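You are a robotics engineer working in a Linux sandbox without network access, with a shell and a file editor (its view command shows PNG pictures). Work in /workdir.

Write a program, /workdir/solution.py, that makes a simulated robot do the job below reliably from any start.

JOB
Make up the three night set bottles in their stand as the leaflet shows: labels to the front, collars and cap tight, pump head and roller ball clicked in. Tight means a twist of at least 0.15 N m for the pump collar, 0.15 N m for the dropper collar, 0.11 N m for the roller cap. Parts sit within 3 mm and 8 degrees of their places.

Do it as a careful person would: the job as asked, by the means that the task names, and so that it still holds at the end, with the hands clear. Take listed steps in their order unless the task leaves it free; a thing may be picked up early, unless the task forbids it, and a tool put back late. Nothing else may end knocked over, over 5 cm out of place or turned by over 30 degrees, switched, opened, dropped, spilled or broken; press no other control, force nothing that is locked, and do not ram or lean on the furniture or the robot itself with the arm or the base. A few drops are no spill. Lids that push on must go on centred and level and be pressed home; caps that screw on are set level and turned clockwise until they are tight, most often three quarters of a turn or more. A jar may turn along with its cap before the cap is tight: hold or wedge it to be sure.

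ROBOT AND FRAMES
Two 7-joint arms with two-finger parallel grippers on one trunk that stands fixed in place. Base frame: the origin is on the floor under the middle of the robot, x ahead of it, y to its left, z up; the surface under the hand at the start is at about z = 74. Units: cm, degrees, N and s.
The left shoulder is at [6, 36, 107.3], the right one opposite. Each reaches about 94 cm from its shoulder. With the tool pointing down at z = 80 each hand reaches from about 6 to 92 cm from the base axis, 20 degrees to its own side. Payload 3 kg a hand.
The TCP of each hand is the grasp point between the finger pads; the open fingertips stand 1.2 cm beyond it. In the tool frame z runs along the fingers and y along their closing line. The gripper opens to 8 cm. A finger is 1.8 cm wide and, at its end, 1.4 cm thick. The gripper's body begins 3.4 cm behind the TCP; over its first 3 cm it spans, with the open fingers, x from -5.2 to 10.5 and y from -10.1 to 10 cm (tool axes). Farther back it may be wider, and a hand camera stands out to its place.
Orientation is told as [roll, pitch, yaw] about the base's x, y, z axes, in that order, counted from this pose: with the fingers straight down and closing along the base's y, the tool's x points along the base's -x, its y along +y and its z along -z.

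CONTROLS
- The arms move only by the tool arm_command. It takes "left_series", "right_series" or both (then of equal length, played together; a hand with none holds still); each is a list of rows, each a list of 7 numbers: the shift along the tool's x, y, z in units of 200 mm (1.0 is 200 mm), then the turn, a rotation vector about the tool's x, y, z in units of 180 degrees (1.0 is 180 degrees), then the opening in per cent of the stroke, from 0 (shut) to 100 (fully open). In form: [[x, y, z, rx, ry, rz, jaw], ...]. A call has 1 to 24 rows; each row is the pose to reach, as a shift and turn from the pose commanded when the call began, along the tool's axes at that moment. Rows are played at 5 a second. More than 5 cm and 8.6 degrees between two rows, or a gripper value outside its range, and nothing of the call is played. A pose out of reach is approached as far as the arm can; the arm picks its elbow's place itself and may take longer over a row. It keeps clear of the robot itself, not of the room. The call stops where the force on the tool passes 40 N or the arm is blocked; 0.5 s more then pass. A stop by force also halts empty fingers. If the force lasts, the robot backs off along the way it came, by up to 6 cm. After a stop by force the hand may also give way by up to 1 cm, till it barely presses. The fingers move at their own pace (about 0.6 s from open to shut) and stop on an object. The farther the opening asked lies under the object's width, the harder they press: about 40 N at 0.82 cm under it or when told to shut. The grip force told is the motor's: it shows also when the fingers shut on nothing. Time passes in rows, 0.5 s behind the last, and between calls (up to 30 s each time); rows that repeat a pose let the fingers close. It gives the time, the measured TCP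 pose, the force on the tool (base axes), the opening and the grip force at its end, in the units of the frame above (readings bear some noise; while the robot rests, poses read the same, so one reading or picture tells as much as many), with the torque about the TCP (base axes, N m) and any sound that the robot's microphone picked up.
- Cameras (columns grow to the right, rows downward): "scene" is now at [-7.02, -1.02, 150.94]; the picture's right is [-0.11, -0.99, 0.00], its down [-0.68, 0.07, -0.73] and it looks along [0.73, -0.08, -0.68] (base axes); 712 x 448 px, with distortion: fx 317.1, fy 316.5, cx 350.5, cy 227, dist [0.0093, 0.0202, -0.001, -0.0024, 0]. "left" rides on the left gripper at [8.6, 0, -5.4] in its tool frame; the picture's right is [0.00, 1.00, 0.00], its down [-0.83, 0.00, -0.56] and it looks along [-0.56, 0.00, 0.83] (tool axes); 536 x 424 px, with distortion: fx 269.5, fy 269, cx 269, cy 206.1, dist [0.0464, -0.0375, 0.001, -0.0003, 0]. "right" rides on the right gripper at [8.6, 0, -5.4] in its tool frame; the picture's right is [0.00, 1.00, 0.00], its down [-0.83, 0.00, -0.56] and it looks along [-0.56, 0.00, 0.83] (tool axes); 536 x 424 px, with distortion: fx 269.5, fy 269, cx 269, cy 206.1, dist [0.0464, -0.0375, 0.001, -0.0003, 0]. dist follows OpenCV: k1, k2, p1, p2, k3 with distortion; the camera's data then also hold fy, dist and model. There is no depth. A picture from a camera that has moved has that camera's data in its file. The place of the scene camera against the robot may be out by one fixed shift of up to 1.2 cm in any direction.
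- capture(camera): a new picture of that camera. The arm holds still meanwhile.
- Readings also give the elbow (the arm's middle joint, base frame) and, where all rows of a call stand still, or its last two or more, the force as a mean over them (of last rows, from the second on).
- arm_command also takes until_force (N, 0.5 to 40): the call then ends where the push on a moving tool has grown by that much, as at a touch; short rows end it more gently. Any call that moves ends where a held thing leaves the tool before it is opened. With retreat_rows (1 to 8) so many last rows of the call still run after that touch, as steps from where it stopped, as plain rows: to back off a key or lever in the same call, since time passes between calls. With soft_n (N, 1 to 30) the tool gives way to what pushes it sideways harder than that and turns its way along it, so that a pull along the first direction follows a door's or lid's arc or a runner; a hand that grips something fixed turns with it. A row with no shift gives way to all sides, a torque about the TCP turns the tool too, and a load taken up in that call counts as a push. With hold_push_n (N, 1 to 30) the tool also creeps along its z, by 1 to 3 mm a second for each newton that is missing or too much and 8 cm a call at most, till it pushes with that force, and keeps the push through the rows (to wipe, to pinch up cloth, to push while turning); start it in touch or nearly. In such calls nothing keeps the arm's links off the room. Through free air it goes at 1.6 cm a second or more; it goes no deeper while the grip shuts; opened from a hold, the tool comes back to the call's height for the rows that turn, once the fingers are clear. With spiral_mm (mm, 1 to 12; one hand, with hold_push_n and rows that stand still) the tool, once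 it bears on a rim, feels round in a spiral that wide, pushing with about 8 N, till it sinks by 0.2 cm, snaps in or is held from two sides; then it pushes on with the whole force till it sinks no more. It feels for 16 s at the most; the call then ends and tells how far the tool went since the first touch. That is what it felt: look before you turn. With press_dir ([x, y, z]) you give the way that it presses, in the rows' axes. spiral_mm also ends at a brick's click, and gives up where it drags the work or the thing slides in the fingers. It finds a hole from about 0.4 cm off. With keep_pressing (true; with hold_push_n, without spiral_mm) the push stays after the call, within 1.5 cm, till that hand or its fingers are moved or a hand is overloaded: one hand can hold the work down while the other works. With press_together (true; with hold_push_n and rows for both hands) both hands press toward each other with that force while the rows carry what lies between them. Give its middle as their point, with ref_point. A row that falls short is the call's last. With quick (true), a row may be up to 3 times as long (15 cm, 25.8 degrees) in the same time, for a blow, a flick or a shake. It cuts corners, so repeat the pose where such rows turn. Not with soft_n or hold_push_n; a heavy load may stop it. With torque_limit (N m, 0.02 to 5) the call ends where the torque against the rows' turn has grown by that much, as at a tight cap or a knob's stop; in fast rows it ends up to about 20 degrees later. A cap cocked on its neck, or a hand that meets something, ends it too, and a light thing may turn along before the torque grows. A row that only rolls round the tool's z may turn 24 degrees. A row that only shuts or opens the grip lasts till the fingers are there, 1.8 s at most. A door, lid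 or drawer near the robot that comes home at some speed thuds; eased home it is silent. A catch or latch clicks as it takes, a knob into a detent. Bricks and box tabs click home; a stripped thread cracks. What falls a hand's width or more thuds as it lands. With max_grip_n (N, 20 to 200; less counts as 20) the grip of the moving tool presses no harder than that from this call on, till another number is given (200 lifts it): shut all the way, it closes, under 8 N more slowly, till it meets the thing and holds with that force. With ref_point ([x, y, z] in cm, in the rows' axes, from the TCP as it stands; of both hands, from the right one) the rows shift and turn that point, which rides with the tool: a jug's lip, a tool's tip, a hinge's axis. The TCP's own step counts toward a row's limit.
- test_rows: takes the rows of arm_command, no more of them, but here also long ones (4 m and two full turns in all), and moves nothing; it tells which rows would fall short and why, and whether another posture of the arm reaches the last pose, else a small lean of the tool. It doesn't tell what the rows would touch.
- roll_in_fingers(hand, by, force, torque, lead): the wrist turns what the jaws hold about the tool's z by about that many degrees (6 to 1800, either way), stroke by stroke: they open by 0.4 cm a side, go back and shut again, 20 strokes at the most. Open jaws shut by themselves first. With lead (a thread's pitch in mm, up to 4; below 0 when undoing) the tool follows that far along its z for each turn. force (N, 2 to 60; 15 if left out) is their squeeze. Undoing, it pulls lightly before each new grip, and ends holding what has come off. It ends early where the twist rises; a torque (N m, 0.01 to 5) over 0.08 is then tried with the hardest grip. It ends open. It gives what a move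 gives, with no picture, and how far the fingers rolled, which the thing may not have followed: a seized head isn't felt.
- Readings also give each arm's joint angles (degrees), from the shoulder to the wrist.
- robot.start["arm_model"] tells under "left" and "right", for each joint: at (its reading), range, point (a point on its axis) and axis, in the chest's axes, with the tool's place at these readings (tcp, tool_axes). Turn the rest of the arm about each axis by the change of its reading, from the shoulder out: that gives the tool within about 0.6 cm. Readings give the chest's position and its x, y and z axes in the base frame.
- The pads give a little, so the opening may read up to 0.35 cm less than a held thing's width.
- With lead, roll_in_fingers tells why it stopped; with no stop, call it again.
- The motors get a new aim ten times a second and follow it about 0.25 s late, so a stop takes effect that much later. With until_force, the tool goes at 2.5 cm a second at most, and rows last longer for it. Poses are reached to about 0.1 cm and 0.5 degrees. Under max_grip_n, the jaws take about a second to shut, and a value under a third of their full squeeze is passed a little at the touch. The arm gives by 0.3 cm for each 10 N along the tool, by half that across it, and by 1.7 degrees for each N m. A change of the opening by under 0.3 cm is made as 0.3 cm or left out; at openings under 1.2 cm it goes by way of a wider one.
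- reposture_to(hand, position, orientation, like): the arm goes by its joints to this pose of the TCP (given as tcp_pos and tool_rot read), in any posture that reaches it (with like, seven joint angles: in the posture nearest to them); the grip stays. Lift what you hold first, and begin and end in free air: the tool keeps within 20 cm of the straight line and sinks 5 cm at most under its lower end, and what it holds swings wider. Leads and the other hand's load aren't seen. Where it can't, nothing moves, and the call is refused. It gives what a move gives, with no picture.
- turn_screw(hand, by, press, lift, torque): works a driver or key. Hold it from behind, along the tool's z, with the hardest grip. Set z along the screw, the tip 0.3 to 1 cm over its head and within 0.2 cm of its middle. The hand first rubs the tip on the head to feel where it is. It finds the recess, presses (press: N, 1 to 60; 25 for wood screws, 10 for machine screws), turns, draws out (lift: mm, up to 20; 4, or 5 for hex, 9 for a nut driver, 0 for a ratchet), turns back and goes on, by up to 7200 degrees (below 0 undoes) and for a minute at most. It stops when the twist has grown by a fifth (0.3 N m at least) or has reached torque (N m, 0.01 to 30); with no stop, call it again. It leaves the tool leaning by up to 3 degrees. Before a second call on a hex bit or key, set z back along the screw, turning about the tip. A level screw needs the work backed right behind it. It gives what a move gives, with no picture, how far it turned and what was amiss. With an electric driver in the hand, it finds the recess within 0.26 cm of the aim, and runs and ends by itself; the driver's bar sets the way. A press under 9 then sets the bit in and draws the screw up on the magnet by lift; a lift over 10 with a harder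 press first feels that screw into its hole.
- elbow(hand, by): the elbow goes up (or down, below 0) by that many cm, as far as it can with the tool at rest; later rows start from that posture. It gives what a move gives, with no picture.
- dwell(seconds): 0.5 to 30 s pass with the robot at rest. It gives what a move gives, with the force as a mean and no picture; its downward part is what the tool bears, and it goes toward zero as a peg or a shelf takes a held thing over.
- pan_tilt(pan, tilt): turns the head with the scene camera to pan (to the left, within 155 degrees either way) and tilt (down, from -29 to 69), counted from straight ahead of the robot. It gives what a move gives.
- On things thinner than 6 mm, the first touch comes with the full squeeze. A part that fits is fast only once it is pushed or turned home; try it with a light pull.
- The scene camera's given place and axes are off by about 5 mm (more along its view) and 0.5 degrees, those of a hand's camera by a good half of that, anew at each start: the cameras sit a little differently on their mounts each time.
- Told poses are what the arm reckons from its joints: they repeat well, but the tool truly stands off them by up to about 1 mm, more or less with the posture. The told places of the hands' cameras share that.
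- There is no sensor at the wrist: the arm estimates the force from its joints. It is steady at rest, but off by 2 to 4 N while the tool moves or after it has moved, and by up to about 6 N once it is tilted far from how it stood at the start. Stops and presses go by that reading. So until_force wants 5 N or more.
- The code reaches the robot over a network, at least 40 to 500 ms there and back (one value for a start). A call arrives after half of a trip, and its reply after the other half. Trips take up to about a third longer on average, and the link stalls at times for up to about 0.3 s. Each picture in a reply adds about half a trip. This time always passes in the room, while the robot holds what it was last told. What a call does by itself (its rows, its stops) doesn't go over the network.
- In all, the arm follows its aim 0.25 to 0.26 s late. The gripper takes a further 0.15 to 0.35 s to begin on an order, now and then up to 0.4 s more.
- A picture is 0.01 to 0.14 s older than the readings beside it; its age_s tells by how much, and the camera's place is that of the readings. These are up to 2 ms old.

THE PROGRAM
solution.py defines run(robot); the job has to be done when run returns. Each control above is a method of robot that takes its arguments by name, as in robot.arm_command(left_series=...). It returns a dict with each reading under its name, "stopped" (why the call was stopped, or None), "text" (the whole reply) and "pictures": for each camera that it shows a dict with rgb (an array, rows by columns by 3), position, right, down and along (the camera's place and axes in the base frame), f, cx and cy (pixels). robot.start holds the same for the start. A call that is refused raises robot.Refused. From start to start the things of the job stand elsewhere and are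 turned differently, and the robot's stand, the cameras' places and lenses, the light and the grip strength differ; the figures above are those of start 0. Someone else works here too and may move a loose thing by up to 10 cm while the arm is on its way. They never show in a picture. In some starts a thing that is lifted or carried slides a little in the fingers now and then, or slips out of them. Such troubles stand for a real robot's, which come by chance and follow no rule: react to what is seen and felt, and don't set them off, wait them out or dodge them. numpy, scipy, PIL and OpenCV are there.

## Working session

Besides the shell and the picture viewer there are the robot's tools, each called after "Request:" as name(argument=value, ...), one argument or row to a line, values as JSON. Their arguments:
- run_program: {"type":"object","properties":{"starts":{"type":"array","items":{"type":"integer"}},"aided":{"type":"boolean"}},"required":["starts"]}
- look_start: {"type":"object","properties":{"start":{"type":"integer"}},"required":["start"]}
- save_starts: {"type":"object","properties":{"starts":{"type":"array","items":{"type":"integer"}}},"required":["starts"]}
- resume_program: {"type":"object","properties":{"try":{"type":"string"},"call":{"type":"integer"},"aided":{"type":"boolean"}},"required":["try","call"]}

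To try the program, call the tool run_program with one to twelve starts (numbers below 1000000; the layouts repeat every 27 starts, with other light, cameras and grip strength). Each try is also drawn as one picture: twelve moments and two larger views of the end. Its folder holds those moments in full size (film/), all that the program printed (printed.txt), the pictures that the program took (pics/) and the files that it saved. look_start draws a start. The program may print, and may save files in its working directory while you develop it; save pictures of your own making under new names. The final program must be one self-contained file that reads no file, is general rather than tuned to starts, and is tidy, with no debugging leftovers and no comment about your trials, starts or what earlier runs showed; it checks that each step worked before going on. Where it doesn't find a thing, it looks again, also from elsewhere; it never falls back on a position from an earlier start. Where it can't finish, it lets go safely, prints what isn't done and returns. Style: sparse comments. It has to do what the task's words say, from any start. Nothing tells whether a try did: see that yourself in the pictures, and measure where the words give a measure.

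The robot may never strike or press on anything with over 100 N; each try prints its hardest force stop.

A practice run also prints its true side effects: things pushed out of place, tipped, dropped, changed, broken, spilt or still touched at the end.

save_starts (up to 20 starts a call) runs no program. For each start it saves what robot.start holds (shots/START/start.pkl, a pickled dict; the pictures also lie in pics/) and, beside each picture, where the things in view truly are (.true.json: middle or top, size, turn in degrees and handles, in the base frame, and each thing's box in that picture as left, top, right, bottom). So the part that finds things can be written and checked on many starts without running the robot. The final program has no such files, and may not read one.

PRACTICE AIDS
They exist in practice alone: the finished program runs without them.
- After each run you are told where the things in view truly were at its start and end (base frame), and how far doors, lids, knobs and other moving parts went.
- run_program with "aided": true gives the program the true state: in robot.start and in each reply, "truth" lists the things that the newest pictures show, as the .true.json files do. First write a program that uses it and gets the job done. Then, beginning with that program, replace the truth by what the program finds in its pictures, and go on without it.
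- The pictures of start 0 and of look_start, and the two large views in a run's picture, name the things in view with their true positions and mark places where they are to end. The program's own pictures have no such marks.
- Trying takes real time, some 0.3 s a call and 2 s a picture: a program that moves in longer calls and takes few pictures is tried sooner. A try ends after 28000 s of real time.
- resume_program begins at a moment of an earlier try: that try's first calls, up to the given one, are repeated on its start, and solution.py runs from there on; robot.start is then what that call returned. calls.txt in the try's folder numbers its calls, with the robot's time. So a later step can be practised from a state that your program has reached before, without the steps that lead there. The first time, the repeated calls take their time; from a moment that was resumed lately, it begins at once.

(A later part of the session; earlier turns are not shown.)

```bash
cd /workdir; ls -d runs/01[5-9]* runs/03[1-8]*; wc -l runs/019*/log.txt; grep -av "^\[[0-9]*\]   " runs/019*/log.txt | cut -c1-210 | tail -32
```

```text
runs/015_start3
runs/016_start3
runs/017_start13
runs/018_start3
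runs/019_start3
runs/031_start3
runs/032_start3
runs/033_start3
runs/034_start3
runs/035_start3
runs/036_start3
runs/037_start3
runs/038_start3
79 runs/019_start3/log.txt
[10] TRUE pump stem [73.5, 10.5, 83.1] [77.9, 88.3] -77.0 1 {}
[10] TRUE lotion bottle [73.4, 10.5, 79.8] [74.8, 84.8] -95.0 0 {}
[12] TRUE pump stem [73.5, 10.5, 83.1] [77.9, 88.3] -77.0 1 {}
[14] TRUE pump stem [73.6, 10.5, 83.1] [77.9, 88.4] -77.0 1 {}
[14] TRUE lotion bottle [73.4, 10.5, 79.8] [74.8, 84.9] -94.0 1 {}
[17] TRUE pump stem [73.5, 10.6, 83.1] [77.9, 88.4] -74.0 2 {}
[22] PICK pump collar share 0.7247544527053833 [69.057 36.983 74.408] d [ 0.057 -0.017 -0.004] -90.0000000000001
[27] grasp [ 0.04  -0.014  1.782]
[32] HELD pump collar moved [ 0.106 -0.009 -0.158] [ 0. -2.  0.] score 0.52 0.54 gap 3.13
[34] hover miss [-0.006  0.028  0.216]
[36] DOWN pump collar left 0.03
[37] TRUE pump collar [73.5, 10.5, 85.4] [84.4, 86.3] -14.0 0 {}
[39] TRUE pump collar [73.6, 10.5, 85.3] [84.4, 86.3] 105.0 0 {}
[39] TRUE pump stem [73.6, 10.6, 83.1] [77.9, 88.3] -102.0 0 {}
[39] TRUE lotion bottle [73.5, 10.6, 79.8] [74.8, 84.9] -95.0 1 {}
[45] TRUE pump collar [73.6, 10.5, 85.3] [84.4, 86.3] -133.0 1 {}
[45] TRUE pump stem [73.7, 10.6, 83.1] [77.8, 88.3] -121.0 1 {}
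[45] TRUE lotion bottle [73.5, 10.5, 79.8] [74.8, 84.9] -95.0 1 {}
[51] TRUE pump collar [73.9, 10.4, 85.3] [84.2, 86.3] -146.0 3 {}
[51] TRUE pump stem [73.9, 10.4, 83.0] [77.7, 88.2] -50.0 2 {}
[51] TRUE lotion bottle [73.6, 10.5, 79.9] [74.8, 85.0] -94.0 3 {}
[57] TRUE pump collar [73.4, 10.6, 85.2] [84.3, 86.1] -145.0 0 {}
```

```bash
cd /workdir; ls dev; cat dev/arm.py
```

```text
a1.py
a2.py
arm.py
bench.py
build.sh
calib.py
core.py
data.py
dbg.py
dims.pkl
exp1.py
exp2.py
exp3.py
exp4.py
exp5.py
exp6.py
exp7.py
exp8.py
find.py
fitdims.py
fl.sh
head5.py
head6.py
job.py
lg.sh
lib0.py
lv.py
mk.sh
mkres.py
mont.py
mounts.pkl
obs.py
obs2.py
obs3.py
off.py
old
r069.npy
r069.pkl
res.py
shapes.py
shp.py
sl.sh
t1.py
t10.py
t11.py
t12.py
t13.py
t14.py
t15.py
t16.py
t17.py
t18.py
t19.py
t2.py
t20.py
t21.py
t22.py
t23.py
t3.py
t4.py
t5.py
t6.py
t7.py
t8.py
t9.py
tr.py
x1.py
x10.py
x2.py
x3.py
x4.py
x5.py
x6.py
x7.py
x8.py
x9.py


class Trouble(Exception):
    pass


class Slipped(Trouble):
    pass


def tool_axes(yaw=0.0, pitch=0.0):
    return about_z(yaw) @ turn([0, pitch, 0]) @ TOOL_DOWN


def rotvec(matrix):
    return Rotation.from_matrix(matrix).as_rotvec(degrees=True)


class Hold:
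    """How a gripped thing sits in the tool's frame."""

    def __init__(self, name, body, pos, axes):
        self.name, self.offset, self.axes = name, (body.pos - pos) @ axes, axes.T @ body.axes
        self.offset[1] *= name == "stand"

    def body(self, pos, axes):
        return Body(SHAPES[self.name], pos + axes @ self.offset, axes @ self.axes)

    def tool_pose(self, body):
        axes = body.axes @ self.axes.T
        return body.pos - axes @ self.offset, axes


class Arm:
    def __init__(self, robot, readings, side):
        self.robot, self.readings, self.side = robot, readings, side
        self.sign = 1 if side == "left" else -1
        self.opening, self.hold, self.sounds = 8.0, None, ""
        self.mount, self.level = np.zeros(6), TABLE
        self.eye_in_tool = (readings["pictures"][side]["position"] - self.pos) @ self.axes
        model = readings["arm_model"][side]
        shoulder, elbow, wrist = np.array(model["point"])[[1, 3, 5]]
        self.shoulder = shoulder + readings["chest position"]
        self.span = np.linalg.norm(elbow - shoulder) + np.linalg.norm(wrist - elbow)
        hand, along = model["tcp"] - wrist, np.array(model["axis"][6])
        self.hand_length, self.hand_offset = abs(hand @ along), np.linalg.norm(np.cross(hand, along))

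    pos = property(lambda self: np.array(self.readings[self.side + "_tcp_pos"], float))
    force = property(lambda self: np.array(self.readings[self.side + "_ft_force"], float))
    twist = property(lambda self: self.readings[self.side + "_ft_torque"][2])
    gap = property(lambda self: self.readings[self.side + "_finger_gap"])
    yaw = property(lambda self: self.wrist_yaw(self.pos, self.axes))
    load = property(lambda self: self.hold.body(self.pos, self.axes))

    @property
    def axes(self):
        return Rotation.from_euler("xyz", self.readings[self.side + "_tool_rot"], degrees=True).as_matrix() @ TOOL_DOWN

    def middle_yaw(self, pos):
        return math.degrees(math.atan2(pos[1] - self.shoulder[1], pos[0] - self.shoulder[0])) - 45 * self.sign

    def wrist_yaw(self, pos, axes):
        """The tool's yaw, counted the way round that the wrist can get there."""
        middle = self.middle_yaw(pos)
        return middle + wrap(math.degrees(math.atan2(-axes[0, 1], axes[1, 1])) - middle)

    def wrist_room(self, pos, axes):
        return 145 - abs(self.wrist_yaw(pos, axes) - self.middle_yaw(pos))

    def reach(self, pos, axes=TOOL_DOWN):
        """How much farther the arm could stretch at this pose."""
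        way = (pos - self.shoulder) @ axes - self.hand_length * UP
        return self.span - math.hypot(way[2], math.hypot(*way[:2]) - self.hand_offset)

    def drawn_in(self, pos, axes):
        return pos + unit((self.shoulder - pos) * (1, 1, 0)) * max(1.5 - self.reach(pos, axes), 0) * 1.1

    def call(self, control, **arguments):
        try:
            reply = getattr(self.robot, control)(**arguments)
        except self.robot.Refused as refusal:
            raise Trouble(f"a call was refused: {refusal}") from refusal
        self.readings.update(reply)
        self.sounds += str(reply.get("heard") or "")
        if self.hold and self.gap < 0.3:
            name, self.hold = self.hold.name, None
            raise Slipped(f"the {name} slipped out of the fingers")
        return reply

    def play_rows(self, rows, **options):
        jaw = float(np.clip(self.opening / 0.08, 0, 100))
        return self.call("arm_command", **{self.side + "_series": [[*map(float, row), jaw] for row in rows]}, **options)

    def play(self, steps, **options):
        """Plays (shift, turn) steps given in base axes, counted from the pose last commanded."""
        axes = self.axes
        return self.play_rows([np.r_[shift @ axes / 20, spin @ axes / 180] for shift, spin in steps], **options)

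    def stay(self, rows=2, **options):
        return self.play_rows(np.zeros((rows, 6)), **options)

    def roll(self, angle, step, **options):
        """Turns about the tool's own axis; clockwise from above where the angle is positive."""
        n = math.ceil(abs(angle) / step + 0.01)
        return self.play_rows([(0, 0, 0, 0, 0, angle * (i + 1) / n / 180) for i in range(n)], **options)

    def shift(self, shift, step=1.0, **options):
        n = int(np.clip(math.ceil(np.linalg.norm(shift) / step), 1, 24))
        return self.play([(shift * (i + 1) / n, np.zeros(3)) for i in range(n)], **options)

    def move(self, pos, axes=None, step=4.0, **options):
        axes = self.axes if axes is None else axes
        shift, spin = pos - self.pos, rotvec(axes @ self.axes.T)
        swing = self.wrist_yaw(pos, axes) - self.yaw
        n = math.ceil(max(np.linalg.norm(shift) / step, max(np.linalg.norm(spin), abs(swing)) / 7.5) * 1.3 + 0.01)
        if n > 24:
            self.move(self.pos + shift / 2, about_z(swing / 2) @ self.axes, step, **options)
            return self.move(pos, axes, step, **options)
        t = np.arange(1, n + 1) / n
        t = t - 0.3 * np.sin(2 * np.pi * t) / (2 * np.pi)
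        reply = self.play([(shift * k, spin * k) for k in t], **options)
        if reply["stopped"]:
            self.stay(3)
            raise Trouble(f"the {self.side} arm was stopped: {reply['stopped']}")

    def settle(self, pos, axes, point=np.zeros(3), within=0.03):
        """Hops till a point of the tool stands where the pose wants it; the arm ignores smaller steps."""
        goal = pos + axes @ point
        for attempt in range(8):
            miss, spin = goal - self.pos - self.axes @ point, rotvec(axes @ self.axes.T)
            if np.linalg.norm(miss) > 1.5 or np.linalg.norm(spin) > 5:
                raise Trouble(f"the {self.side} arm doesn't get to its place")
            askew = np.linalg.norm(spin) > 0.5 and attempt < 3
            if np.linalg.norm(miss[:2]) < within + 0.004 * attempt and abs(miss[2]) < 0.12 and not askew:
                break
            spin = spin * askew
            shift = miss * (0.7 if np.linalg.norm(miss) < 0.15 else 1) - np.cross(np.radians(spin), self.axes @ point)
            self.play([(shift + 0.25 * UP, spin + UP * askew), (shift, spin)])

    def touch_down(self, z, force=6):
        """Lowers the tool to a little under z, or till it bears on something."""
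        if self.pos[2] - z > 2 and self.shift(UP * (z + 1.2 - self.pos[2]), 0.3, until_force=force)["stopped"]:
            self.shift(0.2 * UP)
        for _ in range(4):
            if self.pos[2] < z - 0.25 or self.shift(UP * max(z - 0.5 - self.pos[2], -2.4), 0.1, until_force=force)["stopped"]:
                break

    def ease(self):
        """Takes back a push that is left on the tool."""
        if self.force[2] > 6:
            self.shift(UP * (self.force[2] - 3) / 18, 0.3)

    def open(self, gap):
        self.opening, self.hold = min(gap, 8.0), None
        self.stay(3)

    def grip(self, force):
        self.opening = 0.0
        self.stay(4, max_grip_n=force)

    def fingers(self, shape):
        return [Body(SHAPES[shape], self.pos + self.axes[:, 1] * k * self.gap / 2, self.axes * (1, k, 1)) for k in (1, -1)]

    def look(self):
        picture = self.call("capture", camera=self.side)["pictures"][self.side]
        blockers = self.fingers("finger") + ([self.load] if self.hold else [])
        view = View(dict(picture, position=self.pos + self.axes @ self.eye_in_tool), self.mount, blockers)
        view.pads = self.fingers("pad")
        return view

    def pose_to_see(self, point, distance, yaw, pitch=0.0):
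        axes = tool_axes(yaw, pitch)
        return self.drawn_in(point - axes @ (np.array([-0.45, 0, 0.893]) * distance + self.eye_in_tool), axes), axes


def box_distance(points, boxes):
    return np.linalg.norm(np.maximum(np.maximum(boxes[:, :1] - points, points - boxes[:, 1:]), 0), axis=2).min(0)


class Obstacles:
    def __init__(self, bodies, floor):
        self.points = np.vstack([body.world(body.shape.surface) for body in bodies] + [np.zeros(3)])
        self.floor = floor

    def room(self, pos, axes, gap, hold=None):
        """The least distance from the hand, and from what it holds, to these things; at most 3 cm."""
        points = self.points[np.linalg.norm(self.points[:, :2] - pos[:2], axis=1) < 16]
        fingers = FINGER_BOXES + (0, gap / 2, 0)
        fingers[0, 1, 2] = 1.2
        boxes, local = np.vstack([fingers, PALM_BOXES]), (points - pos) @ axes
        local[:, 1] = np.abs(local[:, 1])
        distance = box_distance(local, boxes)
        if hold:
            body = hold.body(pos, axes)
            distance = np.minimum(distance, box_distance((points - body.pos) @ body.axes, body.shape.bounds[None]))
        lowest = pos[2] + (boxes * axes[2]).min(1).sum(1).min()
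        return min(np.min(distance, initial=3.0), 10 * (lowest - self.floor))
```

```bash
cd /workdir; cat dev/bench.py; cat dev/job.py
```

```text
FOUND = 0.27
TRAYS = ("left tray", "right tray")
SEARCH_ORDER = (*BOTTLES, *CAPS, *HOLDERS, "pump head")


def bottle_of(name):
    return name if name in BOTTLES else bottle_of(PARTS[name].base)


def length_below(name):
    return PARTS[name].entry if name in HOLDERS else 0.0


def grips_on(name):
    """The ways to hold a thing from above: from each side that suits the fingers, upright or leaning."""
    sides = (90, 180, 270, 0) if name in BOTTLES else (90,) if name in ROUND else (90, 270)
    for pitch in (0, -12, 12, -24, 24):
        for side in sides:
            for at in STAND_WALLS if name == "stand" else (0,):
                point = np.array([at, 0, PARTS[name].grip + 0.016 * abs(pitch)])
                yield Hold(name, Body(SHAPES[name], np.zeros(3), np.eye(3)), point, tool_axes(side, pitch))


class Bench:
    """Knows what stands where on the table, and takes the hands round it."""

    def __init__(self, robot):
        readings = dict(robot.start)
        self.arms = [Arm(robot, readings, side) for side in ("left", "right")]
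        self.things, self.scores, self.last_seen, self.mounted = {}, {}, {}, []

    @property
    def stand(self):
        return self.things["stand"]

    @property
    def assembly(self):
        return [self.things[name] for name in ("stand", *self.mounted)]

    def tray_under(self, pos):
        for name in TRAYS:
            if (np.abs((pos - self.things[name].pos) @ self.things[name].axes)[:2] < TRAY_HALF).all():
                return name
        return None

    def place_of(self, name):
        part = PARTS[name]
        at = BOTTLES[name][0] if name in BOTTLES else 0
        return Body(SHAPES[name], self.things[part.base].world((at, 0, part.seat)), self.stand.axes)

    def follow(self, name, body):
        """Notes a new pose of the stand or a tray; what it carries goes along."""
        old = self.things[name]
        riders = self.mounted if name == "stand" else [other for other, thing in self.things.items()
                                                       if other.endswith("holder") and self.tray_under(thing.pos) == name]
        motion = body.axes @ old.axes.T
        for thing in map(self.things.get, riders):
            thing.pos, thing.axes = body.pos + motion @ (thing.pos - old.pos), motion @ thing.axes
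        self.things[name] = body

    def obstacles(self, arm, but=None, at=None):
        """All things but the one named, the one held and those that stand in line with the point at."""
        skipped = (but, arm.hold and arm.hold.name)
        return Obstacles([body for name, body in self.things.items() if name not in skipped
                          and (at is None or name in ("stand", *TRAYS) or apart(body.pos, at) > 1.5)], arm.level + TRAY_FLOOR)

    def travel(self, arm, pos, axes):
        """Up, across as low as is clear of things, and down."""
        obstacles, start, start_axes = self.obstacles(arm), arm.pos, arm.axes
        swing = arm.wrist_yaw(pos, axes) - arm.yaw
        lean = rotvec(about_z(-swing) @ axes @ start_axes.T)
        steps = np.linspace(0, 1, 2 + int(apart(pos, start) + abs(swing) / 5))
        for height in np.arange(min(start[2], pos[2]), 108):
            first, last = (np.r_[p[:2], max(p[2], height)] for p in (start, pos))
            if all(obstacles.room(first + (last - first) * t, about_z(swing * t) @ turn(lean * t) @ start_axes,
                                  max(arm.gap, arm.opening), arm.hold) > (2.0 if arm.hold else 1.2) for t in steps):
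                break
        if height > start[2]:
            arm.move(arm.drawn_in(first, start_axes), step=3)
        if height > pos[2]:
            arm.move(arm.drawn_in(last, axes), axes)
        arm.move(pos, axes, 3)

    def park(self, arm):
        home = np.array([46, 46 * arm.sign, 102])
        if np.linalg.norm(arm.pos - home) > 2:
            self.travel(arm, home, tool_axes())

    def give_way_to(self, arm):
        self.park(self.arms[arm.side == "left"])

    def see(self, arm, point, distance, yaw, pitch=0.0):
        obstacles = self.obstacles(arm)
        for farther in range(0, 20, 2):
            pos, axes = arm.pose_to_see(point, distance + farther, yaw, pitch)
            if obstacles.room(pos, axes, max(arm.gap, arm.opening), arm.hold) > 2:
                break
        self.travel(arm, pos, axes)
        return arm.look()

    def best_turn(self, arm, hold, body, rise):
        """How much room and reach the hand has with the body held so, and the body at the turn where that is most."""
        obstacles = self.obstacles(arm, hold.name, body.pos)

        def ease(turned):
            pos, axes = hold.tool_pose(turned)
            reach = min(arm.reach(pos, axes), arm.reach(pos + rise * UP, axes))
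            room = obstacles.room(pos, axes, PARTS[hold.name].width + 1.4)
            return (min(2.5 * room, reach / 2, arm.wrist_room(pos, axes) / 20, 1.0)
                    - max(1.5 - room, 0) / 8 - abs(arm.wrist_yaw(pos, axes)) / 1000)

        turns = [body.moved(spin=spin) for spin in (range(0, 360, 15) if hold.name in ROUND else [0])]
        return max(((ease(turned), turned) for turned in turns), key=lambda option: option[0])

    def plan_grip(self, arm, name, goal):
        """The grip that suits both the thing's place and its goal: its ease, and the tool's pose."""
        options = []
        for hold in grips_on(name):
            ease, body = self.best_turn(arm, hold, self.things[name], 1 + length_below(name))
            ease = min(ease, self.best_turn(arm, hold, goal, PARTS[name].entry + 3)[0])
            pos, axes = hold.tool_pose(body)
            options.append((ease - 2 * abs(axes[2, 0]), pos, axes))
        return max(options, key=lambda option: option[0])

    def survey(self):
        for arm in self.arms:
            self.park(arm)
        self.find_in_scene()
        for arm, tray in zip(self.arms[::-1], TRAYS[::-1]):
            self.give_way_to(arm)
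            centre = self.things[tray].pos
            views = self.views_round(arm, centre)
            calibrate_on_pads(arm, views[0])
            self.calibrate(arm)
            for view in views:
                view.mount(arm.mount)
            self.find_things(arm, centre, views)

    def find_in_scene(self):
        arm, middle, yaws = self.arms[0], np.array([70, 0, TABLE]), range(0, 180, 10)
        for pan in (None, 0, 20, -20):
            if pan is not None:
                arm.call("pan_tilt", pan=pan, tilt=47)
            view = View(arm.call("capture", camera="scene")["pictures"]["scene"], np.zeros(6))
            trays = likely_places(SHAPES["tray"], [view], middle, 55, 1.5, yaws, 2)
            bodies = sorted(trays, key=lambda tray: -tray.pos[1]) + likely_places(SHAPES["stand"], [view], middle, 45, 1.0, yaws, 1)
            if len(bodies) == 3 and all(view.paint_score(body, np.zeros((1, 3))) > 0.35 for body in bodies):
                self.things.update(zip((*TRAYS, "stand"), bodies))
                return
        raise Trouble("the stand and the trays aren't in sight")

    def find_stand(self, arm):
        for distance, aside in ((26, 0), (36, 0), (36, 12), (36, -12)):
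            view = self.see(arm, self.stand.pos + (0, aside, STAND_TOP), distance, 0)
            body, score = locate("stand", [view], self.stand.pos, 18, lambda _: arm.level)
            if score > FOUND:
                self.follow("stand", body)
                return view
        raise Trouble("the stand isn't in sight")

    def calibrate(self, arm):
        first = arm.mount
        for _ in range(3):
            views, top = [self.find_stand(arm)], self.stand.world((0, 0, STAND_TOP))
            views += [self.see(arm, top, 20, yaw * arm.sign, pitch) for yaw, pitch in ((-75, 0), (40, -15))]
            if calibrate_on_stand(arm, views, self.stand) > 0.55:
                arm.level = self.stand.pos[2]
                return
            arm.mount = first
        raise Trouble(f"the {arm.side} camera can't be calibrated")

    def views_round(self, arm, centre):
        return [self.see(arm, centre + (0, aside * arm.sign, 1), distance, yaw * arm.sign)
                for aside, distance, yaw in ((-5, 34, 0), (0, 28, 50), (0, 28, -50))]

    def find_things(self, arm, centre, views):
        """Finds anew the trays and the loose parts that these views show."""
        for name in TRAYS:
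            old = self.things[name]
            if apart(old.pos, centre) < 17:
                body, score = locate("tray", views, old.pos, 13, lambda _: arm.level)
                if score > FOUND:
                    self.follow(name, body.moved(spin=180 * (abs(wrap(body.yaw - old.yaw)) > 90)))
        loose = [name for name in SEARCH_ORDER if name not in self.mounted]
        for name in loose:
            if name in self.things and apart(self.things[name].pos, centre) < 14:
                self.lose(name)
        for name in loose:
            taken = [body.pos for other, body in self.things.items() if other in SEARCH_ORDER and other != name]
            body, score = locate(name, views, centre, 20, lambda pos: arm.level + TRAY_FLOOR * bool(self.tray_under(pos)), taken)
            if score > (self.scores[name] if name in self.things else FOUND):
                self.things[name], self.scores[name] = body, score
                self.things.update({name + " holder": holder for holder in holder_of(name, body)})

    def lose(self, name):
        self.last_seen[name] = self.things.pop(name).pos
        if name in self.mounted:
            self.mounted.remove(name)

    def search(self, name):
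        """Looks for a part where it was last, then all over the working place."""
        spots = [self.things[other].pos + (ahead, 0, 0) for ahead in (0, -12) for other in (*TRAYS, "stand")]
        if name in self.last_seen:
            spots.sort(key=lambda spot: apart(spot, self.last_seen[name]))
            spots.insert(0, np.r_[self.last_seen[name][:2], TABLE])
        for spot in spots:
            arm = max(self.arms, key=lambda arm: arm.reach(spot))
            self.give_way_to(arm)
            self.find_things(arm, spot, self.views_round(arm, spot))
            if name in self.things:
                return
        raise Trouble(f"the {name} can't be found")

    def still_there(self, name, views):
        """Whether the views show the thing about where it was; its pose is left as it is."""
        body = self.things[name]
        others = self.assembly if name == "stand" else holder_of(name, body)
        return fit(body.moved(), views, 0.1, 0, 1, [other for other in others if other is not body]) > 0.35

    def measure(self, arm, name):
        """Measures a loose thing from close by; one that isn't there is marked as lost."""
        body = self.things[name]
        point = body.world((0, 0, PARTS[name].grip))
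        views = [self.see(arm, point, 16, yaw * arm.sign) for yaw in (-45, 15)]
        refine(name, body, views)
        if likeness(body, views, holder_of(name, body)) < FOUND:
            self.lose(name)
            raise Trouble(f"the {name} is no longer where it was")

    def track_stand(self, views, pivot=(0, 0, 0), span=3):
        stand, riders = self.stand.moved(), self.assembly[1:]
        snap(stand, views, (0.4, 0.4, 0), 0.1, spins(span, 1.5), riders, pivot=pivot)
        if fit(stand, views, (0.3, 0.3, 0.05), 0, 2, riders) < 0.4:
            return False
        self.follow("stand", stand)
        return True

    def inspect(self, arm, name):
        """Measures the stand at a part's place, and the bottle there with what is on it."""
        bottle = bottle_of(name)
        at, *_, height, _ = BOTTLES[bottle]
        for _ in range(3):
            point = self.stand.world((at, 0, height if bottle in self.mounted else STAND_TOP))
            views = [self.see(arm, point, 16, self.stand.yaw + 90 + 4 * at + aside * arm.sign) for aside in (-32, 32)]
            if self.track_stand(views):
                for other in self.mounted:
                    if bottle_of(other) == bottle:
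                        fit(self.things[other], views, 0.08, 1, 1, self.assembly, reaches=(4, 3, 2, 2, 1.5))
                return views
            self.find_stand(arm)
        raise Trouble("the stand can't be measured")

    def place_for_stand(self, view):
        """The nearest pose on bare table where the stand faces the robot and both arms reach its pockets."""
        trays = [self.things[name] for name in TRAYS]
        outline = np.vstack([tray.world(tray.shape.points) for tray in trays])
        yaw = self.stand.yaw if abs(wrap(self.stand.yaw + 90)) < 30 else -90
        footprint, wood = grid((STAND_HALF[0] + 2, STAND_HALF[1] + 2.3, 0), 1), cv2.blur(view.paint("wood"), (7, 7))

        def free(body):
            if box_distance((outline - body.pos) @ body.axes, body.shape.bounds[None]).min() < 1.2:
                return False
            points = body.world(footprint)
            pixels = view.project(points)
            covered = np.any([thing.hides(points, view.eye, 0.8) for thing in (self.stand, *trays, *view.blockers)], 0)
            return np.mean(covered | view.inside(pixels) & (view.sample(wood, pixels[:, None])[:, 0] > 0.3)) > 0.97

        bodies = [Body(self.stand.shape, self.stand.pos + shift, about_z(yaw)) for shift in grid(((-18, 2), 12, 0), 1)]
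        bodies.sort(key=lambda body: apart(body.pos, self.stand.pos) / 10 - min(self.reach_round(body), 4))
        return next(filter(free, bodies), None)

    def free_spot(self, arm, name):
        """An upright pose on a tray, in easy reach and away from the other things."""
        others = [body.pos for other, body in self.things.items() if other not in (name, *TRAYS)]
        spots = np.vstack([self.things[tray].world(grid((10, 4.5, 0), 1.5)) for tray in TRAYS])
        spot = max(spots, key=lambda pos: min(*(apart(pos, other) for other in others), arm.reach(pos + 6 * UP) + 2, 9)
                   - apart(pos, self.things[name].pos) / 20)
        return Body(SHAPES[name], np.r_[spot[:2], arm.level + TRAY_FLOOR], self.stand.axes)

    def reach_round(self, stand):
        left, right = self.arms
        return min(arm.reach(stand.world((BOTTLES[name][0], 0, 10))) for arm, name in
                   ((left, "lotion bottle"), (left, "eye gel bottle"), (right, "serum bottle")))


# the height of the grip over a cap's seat while turning, and the twist that counts as tight, with a margin
TURNING = {"pump collar": (2.0, 0.3), "dropper collar": (2.5, 0.3), "roller cap": (2.6, 0.25)}
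CLICKING = ("pump head", "roller ball")


class Job(Bench):
    def __init__(self, robot):
        super().__init__(robot)
        self.taken_from, self.loose_collar = None, None

    def attempt(self, step, *arguments):
        for tries_left in reversed(range(6)):
            try:
                return step(*arguments)
            except Trouble as trouble:
                print(trouble)
                self.let_go()
                if not tries_left:
                    raise

    def let_go(self):
        """Puts a held thing back where it came from, and lifts the hands off the work."""
        for arm in self.arms:
            try:
                arm.ease()
                if arm.hold:
                    self.lift(arm)
                    self.put_down(arm, self.taken_from)
            except Trouble as trouble:
                print(trouble)
            self.release(arm)

    def choose_arm(self, name, goal):
        pos = self.things[name].pos
        arm = max(self.arms, key=lambda arm: (self.plan_grip(arm, name, goal)[0] > -0.4, arm.reach(pos)))
        self.give_way_to(arm)
        return arm

    def close_on(self, arm, name, pos, axes):
        part, body = PARTS[name], self.things[name]
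        arm.opening = part.width + 1.4
        self.travel(arm, np.r_[pos[:2], body.pos[2] + body.shape.bounds[1, 2] + 2.6], axes)
        if not self.still_there(name, [arm.look()]):
            raise Trouble(f"the {name} has moved")
        arm.move(pos + 0.3 * UP, axes, 1.0, until_force=10)
        arm.settle(pos, axes, within=0.05)
        arm.grip(part.force)
        if not -0.4 < arm.gap - part.width < 0.2:
            raise Trouble(f"the grip missed the {name}")
        arm.hold = Hold(name, body, arm.pos, arm.axes)

    def pick(self, arm, name, goal):
        ease, pos, axes = self.plan_grip(arm, name, goal)
        if ease < -0.8:
            raise Trouble(f"the {name} is out of reach")
        self.close_on(arm, name, pos, axes)
        self.taken_from = arm.load
        self.lift(arm)

    def lift(self, arm):
        arm.move(arm.pos + UP * (1 + length_below(arm.hold.name)), step=1.5)

    def check_load(self, arm, view):
        """Notes it if the held thing has slid in the fingers, and tells whether it has."""
        body, frame = arm.load, tool_axes(arm.yaw)
        pivot = (arm.pos - body.pos) @ body.axes
        snap(body, [view], (0, 0, (-0.3, 1.8)), 0.06, [(0, angle, 0) for angle in (-6, -3, 0, 3, 6)], frame=frame, pivot=pivot)
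        fit(body, [view], (0.03, 0.03, 0.2), (0.3, 3), 0.3, frame=frame, pivot=pivot)
        slid = abs(body.world(pivot)[2] - arm.pos[2]) > 0.25
        if slid:
            arm.hold = Hold(arm.hold.name, body, arm.pos, arm.axes)
        return slid

    def hover(self, arm, goal):
        """Brings the held thing over its goal; returns the view from there."""
        rise = PARTS[arm.hold.name].entry + 3
        goal = self.best_turn(arm, arm.hold, goal, rise)[1]
        self.travel(arm, *arm.hold.tool_pose(goal.moved(rise * UP)))
        view = arm.look()
        self.check_load(arm, view)
        return view

    def lower(self, arm, goal, rest):
        """Sets the held thing down on its goal, feeling round for the way in where it catches."""
        name = arm.hold.name
        if name in ROUND:
            goal = goal.moved(spin=arm.load.yaw - goal.yaw)
        height, tip = PARTS[name].entry, -length_below(name)
        for k in range(14):
            pos, axes = arm.hold.tool_pose(goal)
            start = pos + about_z(137.5 * k) @ (0.055 * math.sqrt(k), 0, height + 0.25)
            arm.move(start + 0.25 * UP, axes, 1.0)
            arm.settle(start, axes, arm.hold.offset + arm.hold.axes @ (tip * UP))
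            arm.touch_down(pos[2], 14 if name == "pump head" else 6)
            if arm.pos[2] - pos[2] > rest + 0.25:
                self.check_load(arm, arm.look())
            if name in BOTTLES and arm.load.pos[2] - goal.pos[2] > 0.25:
                arm.stay(2, hold_push_n=8, spiral_mm=3, press_dir=list(-arm.axes[2]))
                arm.ease()
                arm.touch_down(arm.hold.tool_pose(goal)[0][2])
            height = arm.load.pos[2] - goal.pos[2]
            if height < rest + 0.25:
                return
        raise Trouble(f"the {name} doesn't go in")

    def release(self, arm):
        """Opens a little, and rises clear of what was between the fingers."""
        if arm.hold:
            name, load = arm.hold.name, arm.load
            if name == "stand":
                self.follow(name, Body(load.shape, np.r_[load.pos[:2], arm.level], about_z(load.yaw)))
            else:
                self.things[name] = load
        if arm.opening == 0:
            arm.ease()
            arm.open(arm.gap + 1.0)
            arm.shift(3 * UP)

    def put_down(self, arm, goal):
        self.hover(arm, goal)
        self.lower(arm, goal, 0.0)
        self.release(arm)

    def bring_stand_near(self):
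        """Moves the empty stand if the arms can't work on it upright where it is."""
        if self.reach_round(self.stand) > 2.5 and abs(wrap(self.stand.yaw + 90)) < 30:
            return
        arm = self.choose_arm("stand", self.stand)
        self.find_stand(arm)
        goal = self.place_for_stand(self.see(arm, self.stand.pos - (10, 0, 0), 34, 0))
        if goal is None:
            raise Trouble("there is no free place for the stand")
        arm = self.choose_arm("stand", goal)
        self.inspect(arm, "serum bottle")
        goal.pos[2] = arm.level
        self.pick(arm, "stand", goal)
        self.put_down(arm, goal)
        self.find_stand(arm)
        if apart(self.stand.pos, goal.pos) > 1.5:
            raise Trouble("the stand isn't where it was to go")

    def fit_part(self, name):
        if name not in self.things:
            self.search(name)
        arm = self.choose_arm(name, self.place_of(name))
        if name not in self.mounted:
            self.mount(arm, name)
        if name == "pump collar":
            self.start_thread(arm)
        if name in TURNING:
            self.screw(arm, name)
        elif not self.sits(arm, name, PARTS[name].rest * (name == "pump stem")):
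            if name not in CLICKING:
                self.mounted.remove(name)
            raise Trouble(f"the {name} doesn't sit right")

    def mount(self, arm, name):
        if name not in HOLDERS and self.plan_grip(arm, name, self.place_of(name))[0] < 0.2:
            spot = self.free_spot(arm, name)
            self.measure(arm, name)
            self.pick(arm, name, spot)
            self.put_down(arm, spot)
        self.inspect(arm, name)
        self.measure(arm, name)
        self.pick(arm, name, self.place_of(name))
        if not self.still_there("stand", [self.hover(arm, self.place_of(name))]):
            self.inspect(arm, name)
            self.hover(arm, self.place_of(name))
        arm.sounds = ""
        self.lower(arm, self.place_of(name), PARTS[name].rest)
        if name in CLICKING:
            self.click_in(arm, name)
        self.release(arm)
        self.mounted.append(name)

    def click_in(self, arm, name):
        for force in (22, 30, 38, 40):
            if "snap" not in arm.sounds:
                arm.shift(-2.4 * UP, 0.1, until_force=force)
                arm.ease()
        if "snap" not in arm.sounds:
            raise Trouble(f"the {name} doesn't click in")

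    def sits(self, arm, name, proud=0.0):
        """Looks whether a part sits in its place, level and the right way round."""
        views, body = self.inspect(arm, name), self.things[name]
        snap(body, views, (0.2, 0.2, (-0.6, 1.5)), 0.1, others=self.assembly)
        share = fit(body, views, 0.1, 2, 0 if name in ROUND else 3, self.assembly)
        if name in BOTTLES:
            turn_label_right(name, body, views)
        place = self.place_of(name)
        return (share > 0.3 and apart(body.pos, place.pos) < 0.3 and -0.3 < body.pos[2] - place.pos[2] < proud + 0.3
                and body.tilt < 8 and (name in ROUND or abs(wrap(body.yaw - place.yaw)) < 8))

    def feel_collar(self, arm, pos, axes):
        """How high over pos the hand stops with its fingertips on the pump collar, either side of the stem."""
        arm.opening = 1.9
        if apart(arm.pos, pos) > 1 or abs(wrap(arm.yaw - self.stand.yaw - 90)) > 10:
            self.travel(arm, pos + 3 * UP, axes)
        arm.move(pos + 1.4 * UP, axes, 1.5, until_force=10)
        arm.settle(pos + 1.2 * UP, axes, within=0.04)
        arm.touch_down(pos[2] - 0.6)
        return arm.pos[2] - pos[2]

    def start_thread(self, arm):
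        """The stem sits too snugly for a push to bring the collar to its thread; let slip in together, they get there."""
        for k in range(40):
            if k % 5 == 0:
                self.inspect(arm, "pump collar")
            pos, axes = self.things["lotion bottle"].world((0, 0, 12.7)), tool_axes(self.stand.yaw + 90)
            height = self.feel_collar(arm, pos, axes)
            if height > 0.25:
                self.level_collar(arm)
                continue
            if self.loose_collar is None:
                self.loose_collar = arm.pos[2]
            if arm.pos[2] < self.loose_collar - 0.09:
                arm.shift(3 * UP)
                return
            arm.settle(pos + (height + 0.25) * UP, axes, within=0.04)
            arm.grip(20)
            top = arm.pos + 3.5 * UP
            arm.move(top, axes, 2.0)
            arm.settle(top, axes)
            arm.open(1.9)
        raise Trouble("the pump collar doesn't find its thread")

    def level_collar(self, arm):
        pos = self.things["lotion bottle"].world((0, 0, 11.4))
        for yaw in (-45 * arm.sign, 45 * arm.sign):
            arm.opening, axes = 5.0, tool_axes(self.stand.yaw + 90 + yaw)
            self.travel(arm, pos + 4 * UP, axes)
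            arm.move(pos, axes, 1.0, until_force=10)
            arm.grip(30)
            arm.touch_down(pos[2] - 0.5)
            self.release(arm)

    def sweep(self, arm, name, pos):
        """The yaws between which the hand can turn a cap without meeting the other bottles."""
        obstacles, runs = self.obstacles(arm, at=pos), [[]]
        for yaw in arm.middle_yaw(pos) + np.arange(-135, 136, 5):
            if obstacles.room(pos, tool_axes(yaw), PARTS[name].width + 1.0) > 0.25:
                runs[-1].append(yaw)
            else:
                runs.append([])
        run = max(runs, key=len)[1:-1]
        if len(run) < 9:
            raise Trouble(f"there is no room to turn the {name}")
        yaws = sorted(run, key=abs)[:31]
        return max(yaws), min(yaws)

    def stroke(self, arm, name, most, press, limit):
        """Turns a cap clockwise, bearing down so that the stand stays; gives the angle, and whether the twist ended it."""
        pos = self.seat_of(name) + TURNING[name][0] * UP
        first, last = self.sweep(arm, name, pos)
        arm.opening = PARTS[name].width + 1.0
        if arm.pos[2] > pos[2] + 1 or apart(arm.pos, pos) > 0.5:
            self.travel(arm, pos + 4.5 * UP, tool_axes(first))
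            arm.move(pos + 0.3 * UP, tool_axes(first), 1.0, until_force=10)
        else:
            arm.roll(arm.yaw - first, 20)
        arm.settle(pos, tool_axes(first), within=0.04)
        arm.grip(40)
        if not -0.4 < arm.gap - PARTS[name].width < 0.2:
            raise Trouble(f"the grip missed the {name}")
        arm.shift(-press / 16 * UP, 0.3)
        stopped = arm.roll(min(most, first - last), 7, torque_limit=limit)["stopped"]
        angle = first - arm.yaw
        arm.ease()
        arm.open(PARTS[name].width + 1.0)
        return angle, bool(stopped)

    def seat_of(self, name):
        bottle = bottle_of(name)
        return self.things[bottle].world((0, 0, BOTTLES[bottle][5] - 1.25))

    def thread_left(self, arm, name):
        """Looks how far over its seat the cap between the fingers stands, and where the stand is now."""
        views = [arm.look()]
        if not self.track_stand(views, (BOTTLES[bottle_of(name)][0], 0, 0), 20):
            views = self.inspect(arm, name)
        cap = self.things[name] = Body(SHAPES[name], self.seat_of(name), self.stand.axes)
        snap(cap, views, (0, 0, (-0.3, 1.6)), 0.05, others=self.assembly)
        fit(cap, views, (0.03, 0.03, 0.2), 1, 0, self.assembly)
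        if name == "pump collar":
            self.things["pump stem"].pos = cap.pos + 1.25 * UP
        return cap.pos[2] - self.seat_of(name)[2]

    def screw(self, arm, name):
        """Turns a cap till it is down and twice stops the hand; a thread that is stiff at its start gets more force."""
        turned, stops, left = 0, 0, 1.0
        self.inspect(arm, name)
        for _ in range(40):
            stiff = stops and left > 0.4
            angle, stopped = self.stroke(arm, name, *((25, 18, 1.0) if stiff else (150, 11, TURNING[name][1])))
            left = self.thread_left(arm, name)
            turned, stops = turned + angle, stops * (angle < 45) + 1 if stopped else 0
            if stops > 1 and left < 0.25:
                return
            if left > 1.1 or left > 0.55 and turned > 550:
                self.mounted.remove(name)
                self.loose_collar = None
                raise Trouble(f"the {name} isn't on its thread")
        raise Trouble(f"the {name} doesn't get tight")


def run(robot):
    job = Job(robot)
    open_steps = list(PARTS)[1:]
    try:
        job.attempt(job.survey)
        job.attempt(job.bring_stand_near)
        while open_steps:
            job.attempt(job.fit_part, open_steps[0])
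            open_steps.pop(0)
    except Trouble:
        print("Not done:", ", ".join(open_steps))
    for arm in job.arms:
        try:
            job.park(arm)
        except Trouble as trouble:
            print(trouble)
```

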